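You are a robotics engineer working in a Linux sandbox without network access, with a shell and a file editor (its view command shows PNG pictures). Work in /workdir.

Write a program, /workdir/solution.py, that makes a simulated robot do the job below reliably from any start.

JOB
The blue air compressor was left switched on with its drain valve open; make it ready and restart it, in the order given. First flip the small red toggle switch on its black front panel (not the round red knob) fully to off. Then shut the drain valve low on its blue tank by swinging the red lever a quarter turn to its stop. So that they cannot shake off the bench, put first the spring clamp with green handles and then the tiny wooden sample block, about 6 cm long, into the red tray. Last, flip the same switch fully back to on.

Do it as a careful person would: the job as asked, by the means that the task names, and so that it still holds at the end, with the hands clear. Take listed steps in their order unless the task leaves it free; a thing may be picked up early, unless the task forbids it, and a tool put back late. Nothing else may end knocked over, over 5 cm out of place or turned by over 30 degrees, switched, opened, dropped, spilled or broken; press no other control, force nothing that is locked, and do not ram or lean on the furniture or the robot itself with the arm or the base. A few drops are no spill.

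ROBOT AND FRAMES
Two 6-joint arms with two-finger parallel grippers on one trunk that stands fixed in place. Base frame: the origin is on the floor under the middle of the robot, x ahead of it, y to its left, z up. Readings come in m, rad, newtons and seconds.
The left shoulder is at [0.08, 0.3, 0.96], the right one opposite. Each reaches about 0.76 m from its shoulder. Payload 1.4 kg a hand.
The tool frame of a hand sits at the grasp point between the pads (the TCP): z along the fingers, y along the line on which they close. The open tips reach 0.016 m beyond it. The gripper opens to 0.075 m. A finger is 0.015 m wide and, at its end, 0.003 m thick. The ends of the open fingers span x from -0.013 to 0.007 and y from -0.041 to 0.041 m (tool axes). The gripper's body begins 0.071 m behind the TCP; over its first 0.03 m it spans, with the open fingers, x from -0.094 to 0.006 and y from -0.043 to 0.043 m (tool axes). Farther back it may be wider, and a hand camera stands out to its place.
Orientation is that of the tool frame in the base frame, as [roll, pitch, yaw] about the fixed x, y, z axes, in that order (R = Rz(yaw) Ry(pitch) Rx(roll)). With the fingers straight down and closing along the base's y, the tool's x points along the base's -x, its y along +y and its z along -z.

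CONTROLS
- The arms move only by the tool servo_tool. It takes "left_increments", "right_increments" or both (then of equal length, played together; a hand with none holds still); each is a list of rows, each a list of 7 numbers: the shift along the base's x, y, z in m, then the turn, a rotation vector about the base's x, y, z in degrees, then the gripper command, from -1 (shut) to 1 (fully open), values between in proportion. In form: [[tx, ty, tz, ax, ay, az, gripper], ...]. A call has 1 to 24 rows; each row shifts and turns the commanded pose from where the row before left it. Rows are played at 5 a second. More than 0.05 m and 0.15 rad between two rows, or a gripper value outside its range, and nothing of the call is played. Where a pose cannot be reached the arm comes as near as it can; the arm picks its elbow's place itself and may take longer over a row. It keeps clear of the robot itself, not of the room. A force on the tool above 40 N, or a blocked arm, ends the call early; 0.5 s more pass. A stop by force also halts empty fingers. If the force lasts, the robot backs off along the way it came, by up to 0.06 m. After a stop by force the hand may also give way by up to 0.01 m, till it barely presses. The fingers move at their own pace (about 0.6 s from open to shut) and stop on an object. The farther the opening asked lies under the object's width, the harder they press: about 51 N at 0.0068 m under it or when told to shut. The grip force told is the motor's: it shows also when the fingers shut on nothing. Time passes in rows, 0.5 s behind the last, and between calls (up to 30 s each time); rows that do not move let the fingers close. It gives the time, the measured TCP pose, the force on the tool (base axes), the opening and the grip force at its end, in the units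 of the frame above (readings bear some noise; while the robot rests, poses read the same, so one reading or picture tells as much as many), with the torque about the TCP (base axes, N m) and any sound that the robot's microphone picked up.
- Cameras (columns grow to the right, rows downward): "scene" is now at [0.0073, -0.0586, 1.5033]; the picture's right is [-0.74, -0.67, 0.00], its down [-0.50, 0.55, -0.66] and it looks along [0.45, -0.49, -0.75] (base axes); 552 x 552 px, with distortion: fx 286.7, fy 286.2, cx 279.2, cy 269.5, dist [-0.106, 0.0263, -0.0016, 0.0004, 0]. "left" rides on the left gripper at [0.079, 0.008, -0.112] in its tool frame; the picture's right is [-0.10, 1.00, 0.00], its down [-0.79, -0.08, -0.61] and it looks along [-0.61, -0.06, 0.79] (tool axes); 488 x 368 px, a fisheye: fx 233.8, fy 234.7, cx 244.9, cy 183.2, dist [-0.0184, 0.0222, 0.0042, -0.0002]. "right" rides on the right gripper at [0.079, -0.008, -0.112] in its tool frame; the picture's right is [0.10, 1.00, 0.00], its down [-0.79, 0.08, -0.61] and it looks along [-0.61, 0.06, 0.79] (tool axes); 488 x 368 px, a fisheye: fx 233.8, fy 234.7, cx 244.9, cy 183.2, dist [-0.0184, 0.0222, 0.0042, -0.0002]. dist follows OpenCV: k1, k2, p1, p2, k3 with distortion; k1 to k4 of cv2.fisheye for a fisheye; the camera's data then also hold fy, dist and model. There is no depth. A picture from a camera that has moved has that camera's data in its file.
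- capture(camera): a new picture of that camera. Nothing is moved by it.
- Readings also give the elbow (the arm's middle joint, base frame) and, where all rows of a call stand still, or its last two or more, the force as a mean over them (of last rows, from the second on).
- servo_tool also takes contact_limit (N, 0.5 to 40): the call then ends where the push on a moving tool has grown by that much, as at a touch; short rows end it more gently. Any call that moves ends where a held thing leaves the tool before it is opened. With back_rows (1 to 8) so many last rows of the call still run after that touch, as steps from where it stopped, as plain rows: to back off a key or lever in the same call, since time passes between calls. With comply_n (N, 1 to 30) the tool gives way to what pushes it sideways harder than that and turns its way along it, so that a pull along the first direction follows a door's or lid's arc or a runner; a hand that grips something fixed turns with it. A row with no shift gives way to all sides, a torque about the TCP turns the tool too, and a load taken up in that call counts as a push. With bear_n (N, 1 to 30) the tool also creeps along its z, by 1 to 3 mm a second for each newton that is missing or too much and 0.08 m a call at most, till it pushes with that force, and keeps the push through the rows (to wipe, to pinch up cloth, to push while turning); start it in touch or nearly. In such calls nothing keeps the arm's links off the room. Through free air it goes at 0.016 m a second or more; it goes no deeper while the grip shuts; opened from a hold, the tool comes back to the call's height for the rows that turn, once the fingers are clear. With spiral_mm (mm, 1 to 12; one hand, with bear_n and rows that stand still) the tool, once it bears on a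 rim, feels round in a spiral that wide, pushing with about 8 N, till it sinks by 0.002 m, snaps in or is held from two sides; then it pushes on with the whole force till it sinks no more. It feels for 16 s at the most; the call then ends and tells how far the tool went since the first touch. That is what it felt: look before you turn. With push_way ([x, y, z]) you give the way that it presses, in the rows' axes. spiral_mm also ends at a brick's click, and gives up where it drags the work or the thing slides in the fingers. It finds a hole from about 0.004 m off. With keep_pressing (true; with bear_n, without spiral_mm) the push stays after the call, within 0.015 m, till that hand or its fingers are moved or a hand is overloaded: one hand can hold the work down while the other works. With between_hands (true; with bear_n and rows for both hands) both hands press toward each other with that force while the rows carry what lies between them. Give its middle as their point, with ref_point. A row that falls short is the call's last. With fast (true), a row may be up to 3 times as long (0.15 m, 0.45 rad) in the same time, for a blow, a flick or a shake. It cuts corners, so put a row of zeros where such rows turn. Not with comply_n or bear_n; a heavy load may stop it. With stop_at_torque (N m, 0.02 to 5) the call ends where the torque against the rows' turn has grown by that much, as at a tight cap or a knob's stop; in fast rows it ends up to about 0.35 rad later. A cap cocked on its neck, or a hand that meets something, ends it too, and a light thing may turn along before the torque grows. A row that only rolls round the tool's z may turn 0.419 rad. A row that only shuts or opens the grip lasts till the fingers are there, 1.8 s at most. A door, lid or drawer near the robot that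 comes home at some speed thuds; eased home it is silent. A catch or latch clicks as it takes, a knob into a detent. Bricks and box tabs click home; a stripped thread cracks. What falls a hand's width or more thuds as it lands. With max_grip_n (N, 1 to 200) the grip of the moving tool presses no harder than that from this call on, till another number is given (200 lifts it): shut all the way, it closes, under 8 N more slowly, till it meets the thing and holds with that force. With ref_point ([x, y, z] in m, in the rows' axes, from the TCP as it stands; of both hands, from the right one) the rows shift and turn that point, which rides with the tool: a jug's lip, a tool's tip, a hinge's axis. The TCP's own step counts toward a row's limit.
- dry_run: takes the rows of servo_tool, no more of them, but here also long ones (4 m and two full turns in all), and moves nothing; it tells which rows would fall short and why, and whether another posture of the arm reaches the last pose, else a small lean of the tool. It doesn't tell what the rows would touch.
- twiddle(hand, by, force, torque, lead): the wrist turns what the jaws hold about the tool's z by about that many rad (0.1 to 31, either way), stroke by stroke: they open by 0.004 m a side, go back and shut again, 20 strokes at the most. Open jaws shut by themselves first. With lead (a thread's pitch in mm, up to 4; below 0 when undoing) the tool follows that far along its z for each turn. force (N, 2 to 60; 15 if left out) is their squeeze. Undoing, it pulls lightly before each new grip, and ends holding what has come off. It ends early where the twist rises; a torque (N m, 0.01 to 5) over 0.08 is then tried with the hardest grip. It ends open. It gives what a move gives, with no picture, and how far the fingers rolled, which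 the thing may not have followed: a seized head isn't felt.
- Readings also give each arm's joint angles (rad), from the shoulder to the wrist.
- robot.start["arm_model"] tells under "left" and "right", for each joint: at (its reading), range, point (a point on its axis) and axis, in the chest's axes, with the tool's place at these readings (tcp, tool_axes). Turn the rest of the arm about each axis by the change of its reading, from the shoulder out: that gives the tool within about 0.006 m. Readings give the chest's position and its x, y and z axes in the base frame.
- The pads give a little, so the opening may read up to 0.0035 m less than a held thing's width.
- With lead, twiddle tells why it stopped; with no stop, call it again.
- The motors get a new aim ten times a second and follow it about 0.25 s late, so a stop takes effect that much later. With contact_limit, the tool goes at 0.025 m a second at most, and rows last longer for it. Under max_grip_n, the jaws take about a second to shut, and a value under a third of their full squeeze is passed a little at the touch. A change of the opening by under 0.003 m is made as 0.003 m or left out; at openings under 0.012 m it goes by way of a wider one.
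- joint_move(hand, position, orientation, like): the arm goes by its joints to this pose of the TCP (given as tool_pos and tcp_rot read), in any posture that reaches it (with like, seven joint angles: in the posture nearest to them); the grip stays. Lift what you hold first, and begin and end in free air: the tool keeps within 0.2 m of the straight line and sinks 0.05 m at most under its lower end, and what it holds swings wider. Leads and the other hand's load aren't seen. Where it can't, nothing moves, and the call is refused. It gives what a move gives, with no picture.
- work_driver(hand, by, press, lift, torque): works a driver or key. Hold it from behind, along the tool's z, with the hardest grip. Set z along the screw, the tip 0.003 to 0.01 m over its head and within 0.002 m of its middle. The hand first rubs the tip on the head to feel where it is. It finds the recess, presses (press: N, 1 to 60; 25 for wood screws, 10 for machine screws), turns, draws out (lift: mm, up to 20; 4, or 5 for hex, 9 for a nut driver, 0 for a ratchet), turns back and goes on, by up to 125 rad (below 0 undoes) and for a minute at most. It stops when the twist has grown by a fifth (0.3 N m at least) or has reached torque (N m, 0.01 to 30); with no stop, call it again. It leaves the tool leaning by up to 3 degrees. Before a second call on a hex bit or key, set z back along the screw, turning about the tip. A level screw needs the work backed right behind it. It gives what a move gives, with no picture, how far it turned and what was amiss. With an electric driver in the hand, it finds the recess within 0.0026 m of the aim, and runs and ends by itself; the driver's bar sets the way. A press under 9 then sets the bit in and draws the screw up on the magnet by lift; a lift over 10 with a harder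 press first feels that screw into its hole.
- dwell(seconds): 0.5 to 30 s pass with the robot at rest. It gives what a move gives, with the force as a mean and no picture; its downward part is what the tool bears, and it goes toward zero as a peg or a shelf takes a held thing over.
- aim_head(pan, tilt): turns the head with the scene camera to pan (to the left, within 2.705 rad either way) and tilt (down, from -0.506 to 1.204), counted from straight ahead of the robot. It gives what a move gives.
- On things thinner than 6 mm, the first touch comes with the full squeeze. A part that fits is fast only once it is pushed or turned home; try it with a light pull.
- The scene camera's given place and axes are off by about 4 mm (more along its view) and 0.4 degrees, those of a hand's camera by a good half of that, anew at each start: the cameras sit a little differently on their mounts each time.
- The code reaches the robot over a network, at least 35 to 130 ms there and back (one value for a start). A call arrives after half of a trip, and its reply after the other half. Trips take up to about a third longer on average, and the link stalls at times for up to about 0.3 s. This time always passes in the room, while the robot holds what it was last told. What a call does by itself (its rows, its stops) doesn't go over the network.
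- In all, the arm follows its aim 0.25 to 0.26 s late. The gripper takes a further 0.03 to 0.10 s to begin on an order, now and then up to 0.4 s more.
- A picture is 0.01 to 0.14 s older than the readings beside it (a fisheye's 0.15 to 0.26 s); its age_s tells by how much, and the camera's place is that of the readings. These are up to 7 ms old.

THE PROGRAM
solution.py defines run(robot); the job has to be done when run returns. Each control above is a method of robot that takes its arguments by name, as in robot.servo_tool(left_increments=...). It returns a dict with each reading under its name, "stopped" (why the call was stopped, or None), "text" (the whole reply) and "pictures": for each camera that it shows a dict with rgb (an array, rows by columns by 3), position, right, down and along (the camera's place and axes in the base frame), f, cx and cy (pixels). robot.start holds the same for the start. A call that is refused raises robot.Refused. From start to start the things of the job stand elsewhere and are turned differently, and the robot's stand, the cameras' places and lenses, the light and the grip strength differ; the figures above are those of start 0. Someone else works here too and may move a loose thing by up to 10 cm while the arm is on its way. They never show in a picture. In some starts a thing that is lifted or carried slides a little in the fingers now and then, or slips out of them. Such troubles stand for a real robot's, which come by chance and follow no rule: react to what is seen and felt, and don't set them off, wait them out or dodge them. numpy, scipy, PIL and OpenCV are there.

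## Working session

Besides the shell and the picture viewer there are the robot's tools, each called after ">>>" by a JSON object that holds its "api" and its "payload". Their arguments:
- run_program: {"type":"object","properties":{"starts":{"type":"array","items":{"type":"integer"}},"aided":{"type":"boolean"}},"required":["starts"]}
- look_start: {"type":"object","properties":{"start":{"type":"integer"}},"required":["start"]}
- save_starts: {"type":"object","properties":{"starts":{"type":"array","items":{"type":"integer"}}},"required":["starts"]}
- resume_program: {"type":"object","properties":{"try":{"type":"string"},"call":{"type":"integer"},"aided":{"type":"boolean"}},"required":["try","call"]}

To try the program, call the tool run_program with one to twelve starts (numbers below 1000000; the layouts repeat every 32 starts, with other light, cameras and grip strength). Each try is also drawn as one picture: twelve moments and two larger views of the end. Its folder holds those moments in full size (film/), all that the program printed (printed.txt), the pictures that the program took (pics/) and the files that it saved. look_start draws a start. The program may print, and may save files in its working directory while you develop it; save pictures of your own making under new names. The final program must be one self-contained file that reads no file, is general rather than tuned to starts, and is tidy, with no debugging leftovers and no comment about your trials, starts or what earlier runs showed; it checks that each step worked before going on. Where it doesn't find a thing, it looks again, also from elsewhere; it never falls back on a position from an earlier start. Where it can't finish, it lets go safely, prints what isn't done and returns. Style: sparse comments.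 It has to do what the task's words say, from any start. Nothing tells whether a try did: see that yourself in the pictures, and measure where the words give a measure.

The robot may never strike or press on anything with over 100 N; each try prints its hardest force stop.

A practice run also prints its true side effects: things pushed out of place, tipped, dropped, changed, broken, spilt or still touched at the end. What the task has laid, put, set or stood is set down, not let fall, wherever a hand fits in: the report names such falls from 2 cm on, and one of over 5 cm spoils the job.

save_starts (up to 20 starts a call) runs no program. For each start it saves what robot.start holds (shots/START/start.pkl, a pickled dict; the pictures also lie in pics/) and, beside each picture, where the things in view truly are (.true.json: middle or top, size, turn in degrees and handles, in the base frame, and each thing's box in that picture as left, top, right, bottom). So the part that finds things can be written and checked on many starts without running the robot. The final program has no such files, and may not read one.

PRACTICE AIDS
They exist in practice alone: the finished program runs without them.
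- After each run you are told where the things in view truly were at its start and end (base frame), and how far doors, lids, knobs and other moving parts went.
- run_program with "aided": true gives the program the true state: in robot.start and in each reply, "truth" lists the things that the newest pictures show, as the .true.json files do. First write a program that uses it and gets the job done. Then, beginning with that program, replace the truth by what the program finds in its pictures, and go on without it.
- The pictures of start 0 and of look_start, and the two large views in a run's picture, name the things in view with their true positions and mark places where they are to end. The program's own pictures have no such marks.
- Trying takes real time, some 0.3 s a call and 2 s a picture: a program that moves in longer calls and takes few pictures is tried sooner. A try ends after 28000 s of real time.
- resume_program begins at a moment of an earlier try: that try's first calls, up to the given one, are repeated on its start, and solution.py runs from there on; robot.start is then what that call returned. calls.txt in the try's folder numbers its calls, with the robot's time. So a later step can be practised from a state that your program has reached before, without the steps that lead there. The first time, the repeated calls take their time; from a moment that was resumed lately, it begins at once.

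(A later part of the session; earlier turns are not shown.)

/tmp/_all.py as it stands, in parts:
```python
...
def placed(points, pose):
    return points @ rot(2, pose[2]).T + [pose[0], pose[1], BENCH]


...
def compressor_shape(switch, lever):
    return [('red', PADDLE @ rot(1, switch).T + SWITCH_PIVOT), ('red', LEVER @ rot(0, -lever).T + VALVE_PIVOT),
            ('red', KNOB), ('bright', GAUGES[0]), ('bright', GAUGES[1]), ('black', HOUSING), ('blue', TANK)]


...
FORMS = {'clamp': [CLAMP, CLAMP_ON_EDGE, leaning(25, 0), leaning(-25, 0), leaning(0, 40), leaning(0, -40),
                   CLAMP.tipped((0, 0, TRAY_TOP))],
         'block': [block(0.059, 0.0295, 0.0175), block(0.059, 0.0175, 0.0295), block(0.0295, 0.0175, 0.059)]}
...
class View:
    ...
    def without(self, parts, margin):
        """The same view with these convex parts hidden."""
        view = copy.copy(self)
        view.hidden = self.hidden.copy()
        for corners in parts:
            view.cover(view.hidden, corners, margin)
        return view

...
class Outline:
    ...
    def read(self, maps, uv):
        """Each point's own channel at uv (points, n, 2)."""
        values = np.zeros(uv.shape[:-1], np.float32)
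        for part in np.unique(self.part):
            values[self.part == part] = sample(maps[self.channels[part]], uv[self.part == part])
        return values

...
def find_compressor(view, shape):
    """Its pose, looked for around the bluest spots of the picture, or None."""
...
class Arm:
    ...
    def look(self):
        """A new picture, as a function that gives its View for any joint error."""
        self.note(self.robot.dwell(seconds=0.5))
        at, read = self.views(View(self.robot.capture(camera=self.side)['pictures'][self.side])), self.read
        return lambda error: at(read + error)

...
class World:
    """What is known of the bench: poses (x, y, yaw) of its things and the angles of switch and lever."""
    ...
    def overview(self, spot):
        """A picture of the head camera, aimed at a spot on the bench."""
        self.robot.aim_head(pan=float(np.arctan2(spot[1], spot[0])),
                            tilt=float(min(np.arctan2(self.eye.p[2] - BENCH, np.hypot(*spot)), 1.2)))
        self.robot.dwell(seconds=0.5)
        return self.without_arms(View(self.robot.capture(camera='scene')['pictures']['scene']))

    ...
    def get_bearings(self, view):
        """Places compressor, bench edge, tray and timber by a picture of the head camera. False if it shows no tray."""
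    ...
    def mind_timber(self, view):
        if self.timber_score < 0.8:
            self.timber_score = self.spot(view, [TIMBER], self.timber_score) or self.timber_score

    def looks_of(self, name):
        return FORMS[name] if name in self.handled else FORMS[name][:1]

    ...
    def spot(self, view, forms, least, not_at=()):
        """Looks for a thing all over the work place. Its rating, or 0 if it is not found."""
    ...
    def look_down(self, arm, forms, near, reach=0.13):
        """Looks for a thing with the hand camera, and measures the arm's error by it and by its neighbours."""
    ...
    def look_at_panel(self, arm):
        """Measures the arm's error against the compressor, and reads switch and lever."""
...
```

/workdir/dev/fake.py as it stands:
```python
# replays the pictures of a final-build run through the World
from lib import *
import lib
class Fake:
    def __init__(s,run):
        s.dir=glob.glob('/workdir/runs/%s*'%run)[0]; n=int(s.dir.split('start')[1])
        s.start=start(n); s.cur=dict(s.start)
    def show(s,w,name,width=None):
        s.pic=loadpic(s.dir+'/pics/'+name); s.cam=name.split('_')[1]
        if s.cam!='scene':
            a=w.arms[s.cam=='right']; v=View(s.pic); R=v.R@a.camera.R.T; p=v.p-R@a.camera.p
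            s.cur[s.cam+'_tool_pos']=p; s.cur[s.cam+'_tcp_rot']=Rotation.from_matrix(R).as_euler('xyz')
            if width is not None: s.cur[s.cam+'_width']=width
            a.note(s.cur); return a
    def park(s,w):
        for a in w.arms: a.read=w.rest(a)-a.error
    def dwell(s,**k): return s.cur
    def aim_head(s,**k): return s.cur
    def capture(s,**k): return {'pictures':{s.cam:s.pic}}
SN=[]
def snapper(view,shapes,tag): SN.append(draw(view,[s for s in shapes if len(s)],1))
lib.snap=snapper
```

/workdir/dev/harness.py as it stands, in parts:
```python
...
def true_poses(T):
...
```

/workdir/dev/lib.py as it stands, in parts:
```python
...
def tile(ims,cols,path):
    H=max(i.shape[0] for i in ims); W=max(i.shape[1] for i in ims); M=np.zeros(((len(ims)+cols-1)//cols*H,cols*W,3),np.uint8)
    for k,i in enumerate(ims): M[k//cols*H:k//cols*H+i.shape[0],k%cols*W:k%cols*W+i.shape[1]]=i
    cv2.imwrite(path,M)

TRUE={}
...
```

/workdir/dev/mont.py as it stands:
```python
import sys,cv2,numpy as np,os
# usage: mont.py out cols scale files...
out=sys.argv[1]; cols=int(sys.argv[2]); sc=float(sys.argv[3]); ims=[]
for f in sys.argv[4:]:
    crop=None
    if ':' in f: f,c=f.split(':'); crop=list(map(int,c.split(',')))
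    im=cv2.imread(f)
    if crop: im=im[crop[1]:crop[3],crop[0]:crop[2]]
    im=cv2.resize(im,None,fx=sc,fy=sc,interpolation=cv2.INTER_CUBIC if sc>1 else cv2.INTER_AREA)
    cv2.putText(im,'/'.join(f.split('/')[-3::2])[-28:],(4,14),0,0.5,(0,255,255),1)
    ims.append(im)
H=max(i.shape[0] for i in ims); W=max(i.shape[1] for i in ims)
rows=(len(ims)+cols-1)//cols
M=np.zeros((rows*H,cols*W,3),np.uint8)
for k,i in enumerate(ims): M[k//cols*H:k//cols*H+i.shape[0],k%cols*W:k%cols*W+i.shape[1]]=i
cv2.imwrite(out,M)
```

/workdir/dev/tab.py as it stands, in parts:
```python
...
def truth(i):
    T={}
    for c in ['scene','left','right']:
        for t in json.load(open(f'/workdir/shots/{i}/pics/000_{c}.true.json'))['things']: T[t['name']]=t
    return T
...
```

View /tmp/m4.png

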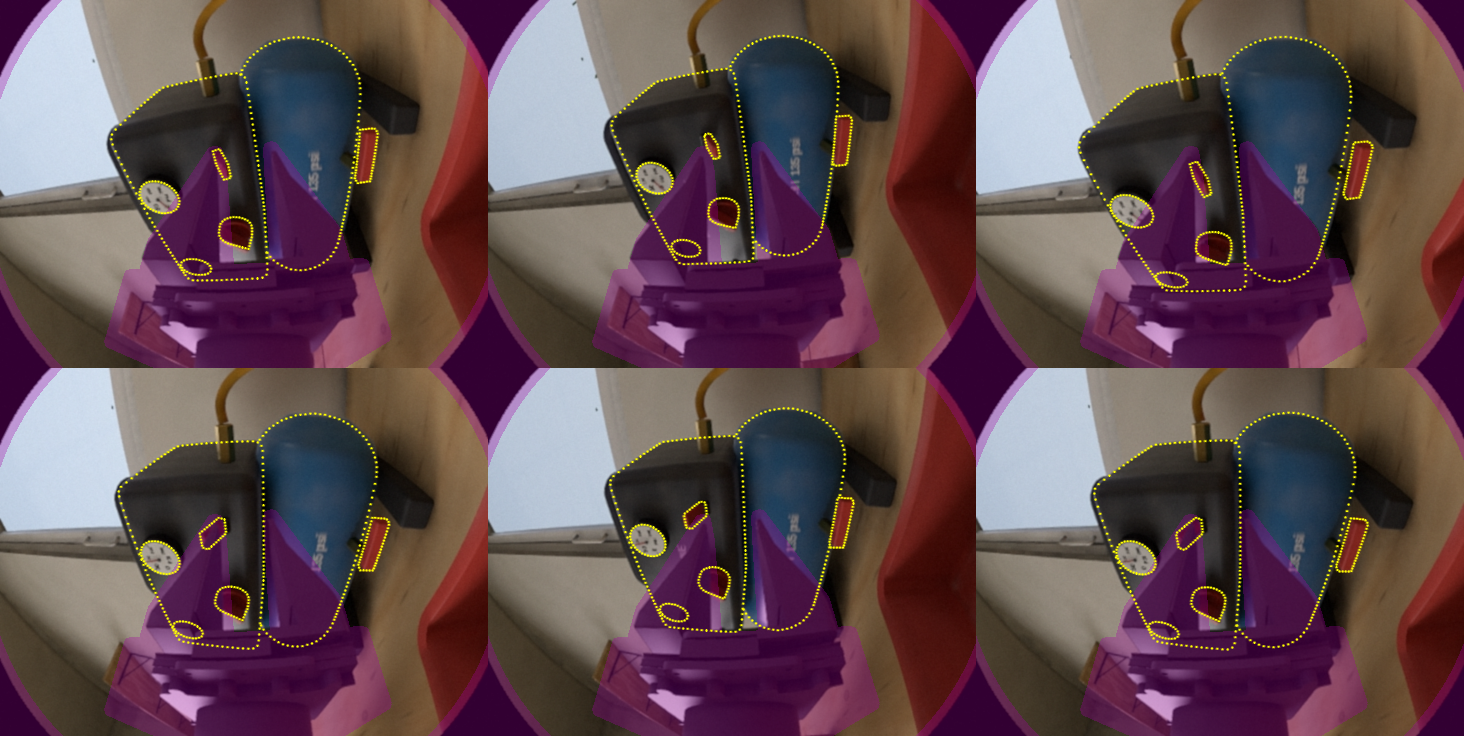

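```bash
cd /workdir/dev; cat parts/80_carry*; cat > t74.py <<'EOF'
from fake import *
import pickle
def prep():
    r=Fake('052_start1110'); w=World(r); lib.TRUE.update(true_poses(truth(1110))); print(lib.TRUE)
    r.park(w); r.show(w,'009_scene'); pose=find_compressor(w.overview(w.centre),compressor_shape(*w.angles))
    w.poses['compressor'],w.centre=pose,placed(np.array([-0.26,-0.03,0]),pose)[:2]
    r.park(w); r.show(w,'012_scene'); v=w.overview(w.centre); w.get_bearings(v); w.mind_timber(w.eye)
    for n in FORMS: w.spot(v,w.looks_of(n),.62)
    for f,wd in (('016',.032),('019',.032),('023',.032),('043',.032),('047',.074),('050',.074),('073',.06),('077',.05),('080',.05),('102',.05)):
        a=r.show(w,f+'_left',wd); print(f,np.round(a.read,2),end=' '); w.look_at_panel(a)
    print(w.poses['compressor'])
    r.park(w); r.show(w,'108_scene'); v=w.overview(w.centre); w.get_bearings(v); w.spot(v,w.looks_of('clamp'),.62); print(w.poses['compressor'])
    for f in ('113_left','120_left'):
        a=r.show(w,f,.069); print(f,end=' '); w.look_down(a,w.looks_of('clamp'),w.poses['clamp'])
    return r,w
if __name__=='__main__':
    r,w=prep(); print(w.arms[0].error, w.poses)
    for f,wd in (('217',.032),('220',.032),('223',.032)):
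        a=r.show(w,f+'_left',wd); print(f,np.round(a.read,2),end=' '); w.look_at_panel(a)
    r.park(w); r.show(w,'231_scene'); v=w.overview(w.centre); w.get_bearings(v); print(w.poses['compressor'])
    for f,wd in (('236',.032),('239',.032),('242',.032)):
        a=r.show(w,f+'_left',wd); print(f,np.round(a.read,2),end=' '); w.look_at_panel(a)
    tile(SN[-12:],3,'/tmp/m4.png')
EOF
python t74.py; P=../runs/052_start1110/pics; python mont.py /tmp/m1.png 3 1 $P/113_left.png $P/120_left.png $P/142_left.png $P/148_right.png $P/152_right.png $P/162_right.png $P/172_right.png $P/198_right.png $P/211_right.png
```

```text
# Carrying: arm, hold and resting place are chosen together by what they cost in clearance and reach.

RELEASE = 0.014


class Hold(NamedTuple):
    """A hand's pose in the frame of the thing that it takes."""
    p: np.ndarray
    R: np.ndarray
    opening: float

    def at(self, pose, floor=0.0):
        turn = rot(2, pose[..., 2])
        return apply(turn, self.p) + pose * [1, 1, 0] + (BENCH + floor) * UP, turn @ self.R

    def on(self, form):
        tip = form.tip or (0, 0, 0)
        return Hold(tipping(tip) @ self.p + tip[2] * UP, tipping(tip) @ self.R, self.opening)


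class Way(NamedTuple):
    """A way to hold a thing, the fingers leaning about the line on which they close. It is set down with a sideways tilt."""
    arm: Arm
    thing: Thing
    grip: Grip
    heading: float
    lean: float
    tilt: float

    def hold(self, margin=RELEASE, tilt=None):
        opening = min(self.grip.width + margin, 0.074)
        R = rot(2, self.heading) @ rot(0, self.tilt if tilt is None else tilt) @ rot(1, self.lean) @ np.diag([-1.0, 1.0, -1.0])
        p = -R @ [-0.002, 0, 0.008]
        p[2] = -0.007 - (box((-0.01, 0.007), (-opening / 2, opening / 2), TIP[2:]) @ R[2]).min()
        return Hold(p + self.grip.middle, R, opening)

    def fits(self):
        """Whether the hand keeps clear of those parts of the thing that it does not take."""
        def gap(margin, part):
            hold = self.hold(margin, 0.0)
            return clearance(carried(hand_points(hold.opening)[part], hold.p, hold.R), self.thing.shape)
        return gap(0.028, 1) > 0.008 and gap(0.028, 0) > 0.003 and gap(0.004, 0) > -0.002

    def strain(self, world, hold, poses, floor=0.0, leeway=0.0):
        """How awkward it is to come down on the thing at these poses."""
        q, spare = self.arm.solve(*hold.at(poses, floor))
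        cost, fine = np.full(len(q), np.inf), spare > 0.04
        if fine.any():
            column = self.arm.raised(q[fine, None], np.array([0, 0.025, 0.06, HOVER]))
            fingers, rest, height = np.min(self.arm.gaps(column, hold.opening, world.poses, [self.thing.name]), -1)
            fingers, rest = fingers + leeway, rest + leeway
            cost[fine] = np.where((fingers > 0.001) & (rest > 0.005) & (height > 0.012), 0, np.inf)
            cost[fine] += 3 * short(fingers, 0.015) + 3 * short(rest, 0.028) + 8 * short(rest, 0.017)
            cost[fine] += short(height, 0.04) + short(spare[fine], 0.25) + 2 * self.arm.shunned(q[fine])
        return cost

    def joints(self, world, hold, pose, height=0.0):
        return self.arm.raised(self.arm.solve(*hold.at(pose, world.floor(pose)))[0], height)

    def holding(self):
        return self.arm.width > 0.003 and abs(self.arm.width + 0.002 - self.grip.width) < 0.008

    def dislike(self):
        """Upright fingers are best, and a camera low over the bench sees little."""
        hold = self.hold()
        camera = hold.p + hold.R @ self.arm.camera.p
        return self.grip.dislike + self.lean ** 2 + 3 * abs(self.tilt) + 6 * short(camera[2], 0.09)

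    def pick(self, world):
        """The cost and the hold for taking the thing where it lies; after setbacks, less clearance will do."""
        pose, form = world.poses[self.thing.name], world.forms[self.thing.name]
        tilts, leeway, options = [tilt for tilt in self.grip.tilts if tilt * self.tilt >= 0], 0.002 * min(world.setbacks, 2), []
        if self.grip.width < 0.012 and (form.tip or world.in_tray(pose)):  # a narrow handle turns in line with tilted jaws
            tilts += [angle * DEG for angle in (-32, -22, -12, 12, 22, 32)]
        for margin, tilt in itertools.product((0.028, 0.016), tilts):
            hold = self.hold(margin, tilt).on(form)
            away = np.abs(self.joints(world, hold, pose, HOVER) - self.arm.q).max()
            cost = 3 * abs(tilt) + self.dislike() + 2 * short(hold.opening - self.grip.width, 0.028) + 0.25 * min(away, 0.8)
            options.append((cost + self.strain(world, hold, pose[None], world.floor(pose), leeway)[0], hold))
        return min(options, key=lambda option: option[0])

    def landings(self, world, poses, costs):
        """The most promising of these resting places, no two nearly the same, with their full costs."""
        hold = self.hold()
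        p, R = hold.at(poses)
        spare = self.arm.solve(p, R)[1]
        fine = np.flatnonzero((spare > 0.04) & np.isfinite(costs))
        gap = distance(carried(np.vstack(hand_points(hold.opening))[::3], p[fine], R[fine]), world.poses,
                       [self.thing.name, 'compressor']).min(1)
        guess = (costs + short(spare, 0.25))[fine] + 4 * short(gap, 0.02)
        order = fine[distinct(poses[fine], np.where(gap > 0, guess, np.inf), 60)]
        return poses[order], costs[order] + self.strain(world, hold, poses[order])


def distinct(poses, costs, count):
    """Indices of the cheapest poses, of those that are nearly the same only one."""
    order = np.argsort(costs)[:np.isfinite(costs).sum()]
    first = np.unique(np.round(poses[order] / [0.02, 0.02, 0.6]), axis=0, return_index=True)[1]
    return order[np.sort(first)[:count]]


def ways(world, thing):
    options = [Way(arm, thing, grip, grip.heading + flip, lean * DEG, 0.0)
               for arm, grip, flip, lean in itertools.product(world.arms, thing.grips, (0, np.pi), range(-48, 49, 8))]
    return [way._replace(tilt=tilt) for way in options if way.fits() for tilt in (way.grip.tilts if thing is CLAMP else [0.0])]


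def footprints(world, thing, places, step):
    """Poses of a thing at these places, how far each is from other things, and the points that it covers."""
    tray = world.poses['tray']
    poses = np.array([(*place, tray[2] + yaw) for place in places for yaw in np.arange(0, 2 * np.pi, step)])
    corners = np.unique(np.vstack([np.vstack([c, (c + c.mean(0)) / 2]) for _, c in thing.shape]) * [1, 1, 0], axis=0)
    points = carried(corners + (BENCH + 0.01) * UP, poses * [1, 1, 0], rot(2, poses[:, 2]))
    return poses, distance(points, world.poses, [thing.name]).min(1), points


def tightness(gap):
    return 8 * short(gap, 0.022) + 10 * short(gap, 0.012)


def tray_places(world, thing):
    tray = world.poses['tray']
    poses, gap, points = footprints(world, thing, grid(0.1, 0.0075) @ rot(2, tray[2])[:2, :2].T + tray[:2], 15 * DEG)
    keep = world.in_tray(points).all(1) & (gap > 0.003)
    poses, costs = poses[keep], tightness(gap[keep])
    if thing.name == 'clamp':  # it has to leave room for the block
        following = world.forms.get('block', FORMS['block'][0])
        free, wanted, worth = tray_places(world, following), [], []
        for way in ways(world, following._replace(grips=following.grips[:2])):
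            places, prices = way.landings(world, *free)
            wanted.append(places * [1, 1, 0] + np.outer(places[:, 2] % np.pi, UP))
            worth.append(prices + (min(way.pick(world)[0], 2.5) if 'block' in world.poses else 0))
        wanted, worth = np.vstack(wanted), np.concatenate(worth)
        best = distinct(wanted, worth, 400)
        points = carried(lattice(following.shape[0][1] * [1, 1, 0.5]) + BENCH * UP, wanted[best] * [1, 1, 0], rot(2, wanted[best, 2]))
        costs += [np.min(worth[best] + tightness(distance(points, {'clamp': pose}).min(1)), initial=15) for pose in poses]
    return poses, costs


def plan_carry(world, name, may_relay):
    """The way to hold a thing, and a place on the bench if it first has to be put nearer."""
    thing = world.forms[name].level()
    free, options = tray_places(world, thing), ways(world, thing)
    taking = np.array([way.pick(world)[0] for way in options])
    laying = np.array([way.landings(world, *free)[1].min(initial=np.inf) for way in options])
    if laying.min() == np.inf and name == 'block' and 'clamp' in world.poses:
        return plan_carry(world, 'clamp', False)  # to make room
    k = (taking + laying).argmin()
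    best = taking[k] + laying[k], k, None
    if may_relay and best[0] > laying.min() + 3:
        area = placed(box(np.arange(-0.36, -0.17, 0.02), np.arange(-0.17, 0.08, 0.024), (0,)), world.poses['compressor'])
        poses, gap, points = footprints(world, thing, area[:, :2], 20 * DEG)
        gap = np.minimum(gap, world.from_edge(points).min(1) - 0.01)
        keep = (gap > 0.025) & ~world.in_tray(points).any(1)
        poses = poses[keep]
        rest = laying + [way.dislike() for way in options]
        onward = np.min([options[j].strain(world, options[j].hold(0.028, 0.0), poses) + rest[j]
                         for j in rest.argsort()[:12]], 0) + short(gap[keep], 0.05) + 2
        for k in taking.argsort()[:12]:
            places, costs = options[k].landings(world, poses, onward)
            if taking[k] + costs.min(initial=np.inf) < best[0]:
                best = taking[k] + costs.min(), k, places[costs.argmin()]
    cost, k, relay = best
    if cost == np.inf:
        world.confirm(name)
        raise Trouble('the %s is out of reach' % name)
    trace('carry', name, options[k].arm.side, 'cost %.2f pick %.2f lay %.2f (best %.2f) lean %.0f tilt %.0f width %.3f ' % (cost, taking[k], laying[k], laying.min(), options[k].lean / DEG, options[k].tilt / DEG, options[k].grip.width), 'RELAY' * (relay is not None))  # dev
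    return options[k], relay


def differs(a, b):
    return np.hypot(*(a - b)[:2]) > 0.015 or abs(wrap(a[2] - b[2])) > 0.15


def take(world, way):
    """Comes down on a thing, looking at it from two heights, and lifts it. False if it has to be planned anew."""
    arm, name = way.arm, way.thing.name
    world.employ(arm)
    cost, hold = way.pick(world)
    limit, near, misses = cost + 1.5 + world.setbacks, False, 0
    for _ in range(7):
        form, before = world.forms[name], world.poses[name]
        arm.set_grip(hold.opening)
        if near:
            arm.travel(way.joints(world, hold, before, 0.04), world.poses, within=0.004)
        else:
            arm.travel(arm.vantage(way.joints(world, hold, before), at_pose(form.shape, before), world.poses), world.poses)
        seen = world.look_down(arm, world.looks_of(name), before)
        if not seen and not near:
            world.confirm(name)
            return False
        cost, hold = way.pick(world)
        misses, same = misses + (not seen), not differs(before, world.poses[name])
        suits = cost <= limit and world.forms[name].level() is way.thing
        if near and same and suits and (seen or misses > 1):
            break
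        if near:  # the fingers may already be around the thing: they keep their opening till they are clear
            arm.go(arm.raised(arm.q, 0.06), step=0.02)
        if not suits:
            return False
        near = seen and same
    else:
        return False
    form, pose = world.forms[name], world.poses.pop(name)
    world.handled.add(name)
    world.laid.discard(name)
    arm.set_grip(hold.opening)
    above, spare = arm.solve(*hold.at(pose, world.floor(pose) + 0.025))
    arm.go(above if spare > 0.06 else way.joints(world, hold, pose, 0.025), within=0.002)
    if descend(arm, way.joints(world, hold, pose), 0.012):
        arm.go(way.joints(world, hold, pose), step=0.012, within=0.002)
        arm.play([arm.read])
        arm.open_to(0.0, max_grip_n=200)
    trace('gripped', name, 'tilt %.0f' % (np.arcsin(hold.R[2, 1]) / DEG), arm.width, np.round((arm.pose()[0] - hold.at(pose)[0]) * 1000), arm.force)  # dev
    if not way.holding():
        arm.open_to(hold.opening)
        arm.go(arm.raised(arm.q, HOVER))
        raise Trouble('the fingers missed the %s' % name)
    arm.load, arm.origin = [(corners - hold.p) @ hold.R for _, corners in form.shape], arm.q
    arm.go(arm.raised(arm.q, HOVER), step=0.02)
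    trace('lifted', name, arm.width)  # dev
    if not way.holding():
        raise Trouble('the %s slipped' % name)
    return True


def descend(arm, q, slack):
    """Lowers a hand gently. False if it comes to rest on something on the way."""
    return arm.go(q, step=0.015) and arm.pose()[0][2] < arm.chain.fk(q)[0][2] + slack


def berth(world, way, like=None):
    """The best pose in the tray for the held thing: of equal ones that most like a former choice, and none that failed."""
    poses, costs = way.landings(world, *tray_places(world, way.thing))
    if costs.min(initial=np.inf) == np.inf:
        raise Trouble('no room for the %s in the tray' % way.thing.name)

    def apart(pose):
        return np.linalg.norm((poses - pose)[:, :2], axis=1) + 0.1 * np.abs(wrap(poses[:, 2] - pose[2]))
    costs += sum(5 * short(apart(pose), 0.05) for pose in world.failed[way.thing.name])
    costs += 0 if like is None else 3 * apart(like)
    trace('berth', np.round(poses[costs.argmin()] - world.poses['tray'], 3), '%.2f' % costs.min())  # dev
    return poses[costs.argmin()]


def approach(world, way):
    """Brings the held thing over the tray, and settles on a pose there by a look from the hand."""
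    arm, pose = way.arm, berth(world, way)
    for _ in range(3):
        tray, before = world.poses['tray'], pose
        arm.travel(arm.vantage(way.joints(world, way.hold(), pose), at_pose(TRAY.shape, tray), world.poses), world.poses)
        seen = world.look_down(arm, [TRAY], tray)
        if not seen and not world.spot(world.overview(tray[:2]), [TRAY], 0.6):
            raise Trouble('the tray is not where it was')
        if way.thing.name == 'block' and 'clamp' in world.poses:
            world.look_down(arm, [world.forms['clamp']], world.poses['clamp'], 0.03)
        pose = berth(world, way, pose)
        if seen and not differs(tray, world.poses['tray']) and abs(wrap(pose[2] - before[2])) < 0.6:
            break
    return pose


def lay(world, way, relay):
    """Sets the held thing down in the tray or at the relay place, and looks where it has come to lie."""
    arm, hold, name = way.arm, way.hold(), way.thing.name
    pose = approach(world, way) if relay is None else relay
    arm.travel(way.joints(world, hold, pose, 0.08), world.poses, within=0.003)
    if not way.holding():
        raise Trouble('the %s slipped' % name)
    above, down = (way.joints(world, hold, pose, height) for height in (0.025, -0.005))
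    slack = min(0.018 + 0.004 * len(world.failed[name]), 0.03)
    if not (descend(arm, above, slack) and arm.go(above, within=0.003) and descend(arm, down, slack + 0.005)):
        trace('NOT DOWN', np.round((arm.pose()[0] - hold.at(pose, world.floor(pose))[0]) * 1000), arm.force)  # dev
        arm.go(arm.raised(arm.q, 0.06), step=0.02)
        world.failed[name].append(pose)
        raise Trouble('the %s did not get down' % name)
    trace('down', arm.width, np.round((arm.pose()[0] - hold.at(pose, world.floor(pose))[0]) * 1000), arm.force)  # dev
    arm.open_to(hold.opening)
    arm.load, down = [], arm.q
    world.laid.add(name)
    world.forms[name] = way.thing
    arm.go(arm.raised(down, 0.08), step=0.02)
    arm.travel(arm.vantage(down, at_pose(way.thing.shape, pose), world.poses), world.poses)
    if not world.look_down(arm, world.looks_of(name), pose):
        world.look_over(name, pose)
    if world.forms[name].tip:
        world.failed[name].append(pose)


def let_go(world):
    """Whatever still hangs in a hand is set down where it was taken."""
    for arm in world.arms:
        if arm.load and arm.width > 0.003:
            arm.travel(arm.raised(arm.origin, HOVER), world.poses)
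            arm.go(arm.raised(arm.origin, 0.025), arm.origin, step=0.015, within=0.003)
            arm.open_to(min(arm.width + RELEASE, 0.075))
            arm.go(arm.raised(arm.q, HOVER))
        arm.load = []


def locate(world, name):
    """Finds a thing with the head camera, else with the hand cameras from all over the work place."""
    world.employ(None)
    world.poses.pop(name, None)
    for turn in (0.0, 0.35, -0.35):
        world.employ(None)
        view = world.overview(rot(2, turn)[:2, :2] @ world.centre)
        world.get_bearings(view)
        for other in FORMS.keys() - {name}:
            world.spot(view, world.looks_of(other), 0.8)
        if world.spot(view, world.looks_of(name), min(0.62 + 0.06 * len(world.refuted), 0.8), world.refuted):
            if not world.in_tray(world.poses[name]) or world.confirm(name):
                return
    places = list(placed(box((-0.32, -0.16), (0.0, -0.19, 0.19), (0,)), world.poses['compressor']))
    places.insert(0 if name in world.handled else len(places), world.poses['tray'])
    world.hunch = False
    if not any(world.look_over(name, pose) for pose in [np.r_[place[:2], 0.0] for place in places] + world.refuted):
        world.handled.add(name)
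        raise Trouble('the %s was not found' % name)


def stowed(world, name):
    """Whether a thing has been set down in the tray, not fallen into it, and lies there without leaning."""
    if name not in world.poses:
        locate(world, name)
    corners = placed(world.forms[name].corners(), world.poses[name])
    if world.mended[name] > 5:  # it cannot be taken up again, and has to stay as it is
        return world.in_tray(corners.mean(0))
    return name in world.laid and not world.forms[name].tip and world.in_tray(corners, 0.01).all()


def put_in_tray(world, *names):
    """Sees to it that these things lie in the tray, one after the other."""
    world.refuted, relays = [], 0
    locate(world, names[-1])
    for _ in range(14):
        name = next((name for name in names if not stowed(world, name)), None)
        if name is None:
            if names[-1] not in world.laid:
                print('The %s fell into the tray and could not be taken up again' % names[-1])
            return
        world.mended[name] += world.in_tray(world.poses[name])
        try:
            way, relay = plan_carry(world, name, relays < 2)
            if take(world, way):
                lay(world, way, relay)
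                relays, world.setbacks = relays + (relay is not None), 0
                continue
        except Trouble as trouble:
            print('Trying again:', trouble)
        world.setbacks += 1
        let_go(world)
        if len(world.refuted) > 4:
            break
    raise Trouble('the %s did not get into the tray' % names[-1])
{'compressor': array([ 0.745,  0.12 , -0.   ]), 'tray': array([ 0.558, -0.095,  1.571]), 'block': array([ 0.411,  0.042, -0.332]), 'timber': array([ 0.53 ,  0.35 , -0.175]), 'clamp': array([0.495, 0.177, 1.222])}
spot tray [1. 0. 0. 0.] off 11 4 -1
spot timber [0. 0. 0. 0.] 
spot timber [0. 0. 0. 0.] 
spot clamp [0.85 0.   0.   0.  ] off 14 3 -1
spot block [1. 1. 1. 1.] off 11 5 -1
016 [-0.46  0.75  1.1  -0.27 -0.49 -1.59] panel left [-9. 11.  8. 47. 72. 66.] dp [ -6. -17. -25.] angles [31.9 90.4] true None None [0.7 0.6 1.  0.1 0.  0.2 0.2] [0.6 1. ]
019 [-0.49  0.67  1.27 -0.32 -0.5  -1.59] panel left [  8.  26. -10.  53. -11.  54.] dp [  5.   6. -27.] angles [19.2 89.7] true None None [1.  1.  1.  0.9 0.  0.5 0.7] [0.7 1. ]
023 [-0.45  0.72  1.16 -0.34 -0.45 -1.65] panel left [  5.  19. -12.  66. -10.  52.] dp [  5.   3. -25.] angles [27.3 90.4] true None None [1.  1.  0.9 1.  0.  0.8 0.6] [1. 1.]
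043 [-0.45  0.62  1.33 -0.41 -0.42 -1.64] panel left [ 8. 18. -7. 66. -9. 49.] dp [  5.   5. -26.] angles [-23.8  87.9] true None None [1.  1.  1.  1.  0.  0.6 0.7] [1. 1.]
047 [-0.31  0.75  1.42 -0.48 -0.09 -1.82] panel left [  7.  12. -10.  76.  -1.  55.] dp [  1.   4. -24.] angles [-24.1  88.2] true None None [1.  1.  0.9 1.  0.9 0.7 0.7] [1. 1.]
050 [-0.31  0.84  1.29 -0.43 -0.12 -1.83] panel left [  6.   6. -10.  88.  -0.  52.] dp [ -0.   4. -23.] angles [-25.8  88.4] true None None [1.  1.  0.9 0.7 0.8 0.8 0.6] [1. 1.]
073 [-0.31  0.74  1.44 -0.49 -0.11 -1.82] panel left [ 5.  5. -6. 88. -3. 50.] dp [ -1.   4. -24.] angles [-22.6  54.8] true None None [1.  1.  0.9 1.  0.9 0.7 0.7] [1. 1.]
077 [-0.3   0.79  1.41 -0.5  -0.01 -1.9 ] panel left [ 5.  6. -3. 78. -5. 54.] dp [ -0.   3. -23.] angles [-23.5  54.4] true None None [1.  1.  0.9 1.  1.  0.7 0.7] [1. 1.]
080 [-0.29  0.88  1.26 -0.44 -0.   -1.91] panel left [ 3.  0. -4. 95. -7. 48.] dp [ -1.   3. -23.] angles [-24.2  54.2] true None None [1.  1.  0.9 0.7 0.8 0.8 0.7] [1. 1.]
102 [-0.29  0.8   1.41 -0.51 -0.01 -1.9 ] panel left [ 3. -1. -2. 94. -7. 51.] dp [ -1.   3. -23.] angles [-23.   -0.5] true None None [1.  1.  0.9 1.  1.  0.6 0.7] [1. 1.]
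[ 0.738  0.131 -0.016]
spot tray [1. 0. 0. 0.] off 11 4 -1
spot timber [0. 0. 0. 0.] 
spot clamp [0.85 0.85 0.   0.  ] off 14 3 -1
[0.766 0.124 0.002]
113_left look clamp left 1.00 []  marks 6 [  4.  25.  -1.  -3. -44.  43.] dp [ 7.  7. -8.] change [-4. -3.  2.] off 10 0 1
spot timber [0. 0. 0. 0.] 
120_left look clamp left 1.00 []  marks 6 [  6.  22. -10.  -1. -40.  30.] dp [ 6.  8. -5.] change [-4. -0.  1.] off 6 -0 2
spot timber [0. 0. 0. 0.] 
[ 0.006  0.022 -0.01  -0.001 -0.04   0.03 ] {'compressor': array([0.766, 0.124, 0.002]), 'tray': array([ 0.569, -0.091,  1.56 ]), 'clamp': array([0.501, 0.177, 1.265]), 'block': array([0.42 , 0.048, 2.798])}
217 [-0.47  0.81  1.21 -0.55 -0.43 -1.56] panel left [  6.  30. -15.  27.  -5.  22.] dp [  6.   3. -20.] angles [-2.5  1.3] true None None [ 0.2  1.   0.3 -0.2  0.   0.5  0.5] [0.6 1. ]
220 [-0.49  0.73  1.37 -0.63 -0.47 -1.56] panel left [ 10.  34. -25.  59.  -9.  52.] dp [  9.   4. -27.] angles [-22.7   0.1] true None None [1.  1.  1.  1.  0.  0.3 0.7] [0.8 1. ]
223 [-0.45  0.88  1.08 -0.5  -0.42 -1.56] panel left [  7.  27. -23.  68.  -3.  52.] dp [  7.   3. -26.] angles [-25.1   0.3] true None None [1.  1.  1.  1.  0.  0.2 0.6] [0.3 1. ]
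spot tray [1. 0. 0. 0.] off 11 4 -1
spot timber [0. 0. 0. 0.] 
[0.766 0.124 0.   ]
236 [-0.46  0.88  1.19 -0.7  -0.44 -1.61] panel left [ 11.  30. -39.  87.   5.  43.] dp [ 11.   2. -25.] angles [24.  -0.7] true None None [0.7 1.  1.  0.9 0.  0.2 0.7] [0.2 1. ]
239 [-0.49  0.8   1.36 -0.77 -0.46 -1.61] panel left [ 12.  26. -30.  86.  -2.  40.] dp [ 11.   3. -26.] angles [21.9  0.9] true None None [1.  1.  1.  1.  0.  0.5 0.8] [0.7 1. ]
242 [-0.45  0.94  1.06 -0.61 -0.42 -1.61] panel left [  8.  21. -25.  87.   4.  41.] dp [  8.   2. -25.] angles [-16.    1.2] true None None [0.  1.  1.  0.9 0.  0.2 0.6] [0. 1.]
```

View /tmp/m1.png

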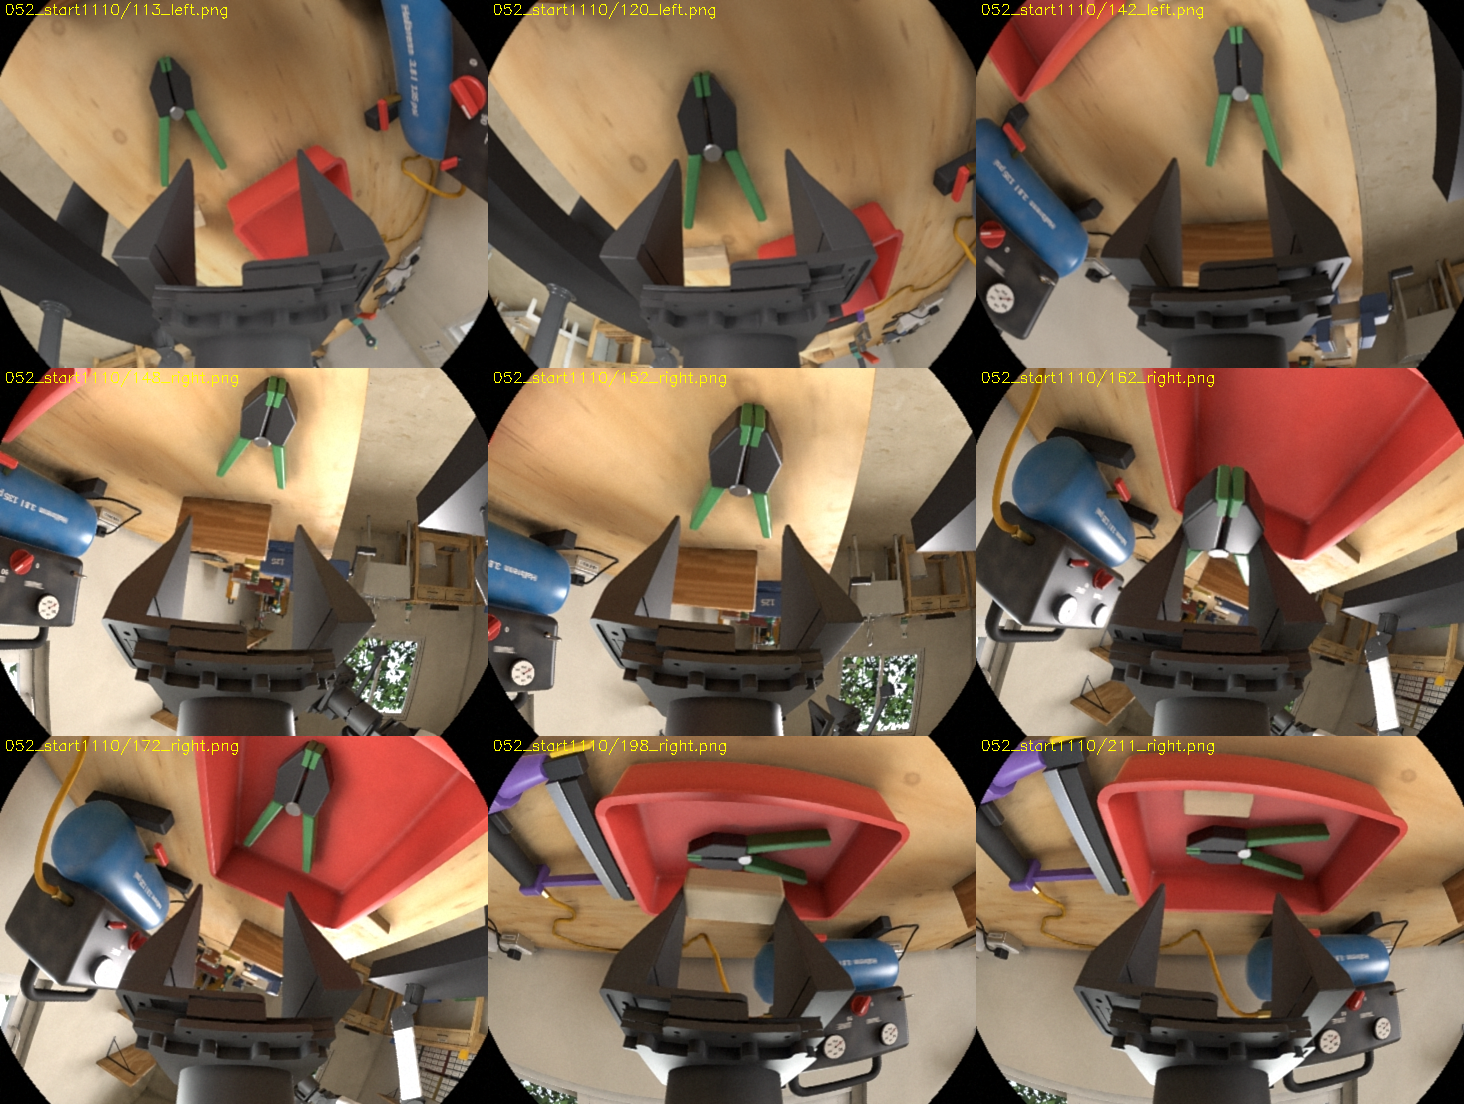

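```bash
cd /workdir/dev; python - <<'EOF'
import re
s=open('t74.py').read()
s=s.replace("    return r,w\n","""    w.handled.add('clamp'); a=r.show(w,'142_left',.055); w.poses.pop('clamp'); v=a.look()(a.error); w.spot(v.without([],0),FORMS['clamp'][:1],.5)
    w.look_down(a,w.looks_of('clamp'),w.poses.get('clamp',np.array([.5,.1,-1.5])))
    r.park(w); r.show(w,'176_scene'); v=w.overview(w.centre); w.get_bearings(v)
    return r,w
""")
open('t74.py','w').write(s)
EOF
python t74.py | tail -16; grep -n "panel" ../runs/05[01]*/printed.txt | head -5; ls ../runs | wc -l; ls ../runs | cut -c1-3 | sort | uniq -c | tr '\n' ' '; du -sh ../runs; ls ../shots | tr '\n' ' '
```

```text
spot timber [0. 0. 0. 0.] 
spot clamp [0.93 0.   0.   0.  ] off -58 -8 179
look clamp left 1.09 []  marks 5 [  7.  17. -16.   5. -36.  30.] dp [ 4.  8. -4.] change [ 1. -1.  0.] off -58 -9 179
spot timber [0. 0. 0. 0.] 
spot tray [1. 0. 0. 0.] off 11 4 -1
spot timber [0. 0. 0. 0.] 
[ 0.007  0.017 -0.016  0.005 -0.036  0.03 ] {'compressor': array([0.767, 0.124, 0.01 ]), 'tray': array([ 0.569, -0.091,  1.56 ]), 'block': array([0.421, 0.047, 2.798]), 'clamp': array([0.438, 0.167, 4.341])}
217 [-0.47  0.81  1.21 -0.55 -0.43 -1.56] panel left [  7.  29. -18.  33.  -6.  18.] dp [  7.   3. -20.] angles [-1.6  1.4] true None None [ 0.2  1.   0.3 -0.2  0.   0.5  0.5] [0.6 1. ]
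220 [-0.49  0.73  1.37 -0.63 -0.47 -1.56] panel left [ 10.  34. -28.  64. -11.  49.] dp [ 10.   5. -26.] angles [-22.1   0.1] true None None [1.  1.  1.  1.  0.  0.3 0.7] [0.8 1. ]
223 [-0.45  0.88  1.08 -0.5  -0.42 -1.56] panel left [  8.  27. -25.  72.  -5.  51.] dp [  7.   3. -26.] angles [-24.6   0.1] true None None [1.  1.  1.  1.  0.  0.2 0.6] [0.3 1. ]
spot tray [1. 0. 0. 0.] off 11 4 -1
spot timber [0. 0. 0. 0.] 
[0.766 0.124 0.001]
236 [-0.46  0.88  1.19 -0.7  -0.44 -1.61] panel left [ 10.  30. -40.  89.   4.  42.] dp [ 11.   2. -25.] angles [20.  -0.6] true None None [0.6 1.  1.  0.9 0.  0.2 0.7] [0.2 1. ]
239 [-0.49  0.8   1.36 -0.77 -0.46 -1.61] panel left [ 12.  27. -31.  87.  -3.  41.] dp [ 11.   3. -26.] angles [23.2  0.8] true None None [1.  1.  1.  1.  0.  0.5 0.8] [0.7 1. ]
242 [-0.45  0.94  1.06 -0.61 -0.42 -1.61] panel left [  8.  21. -26.  86.   3.  41.] dp [  9.   2. -25.] angles [-16.    1.2] true None None [0.  1.  1.  0.9 0.  0.2 0.6] [0. 1.]
218
      1 003       1 004       1 005       3 006       2 007       4 008       1 011       1 012       4 013       6 014       8 015       8 016       1 017       1 018       1 019       8 020       1 021       8 022       8 023       8 024       1 025       1 026       8 027       8 028      12 029      10 030       1 031      10 032      12 033       2 034       1 035       1 036       1 037       1 038       1 039       1 040       1 041       8 042      12 043      12 044       8 045       4 047      12 048       1 050       1 051      12 052 4.0G	../runs
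0 1 10 1048 1058 1083 11 1105 1110 12 13 14 15 16 17 18 19 2 20 21 22 23 24 25 26 27 28 29 3 30 31 32 33 34 35 36 37 38 39 4 40 41 42 43 44 45 46 47 48 49 5 50 51 52 53 54 55 56 57 58 59 6 60 61 62 63 64 65 66 67 68 69 7 70 71 8 9 
```

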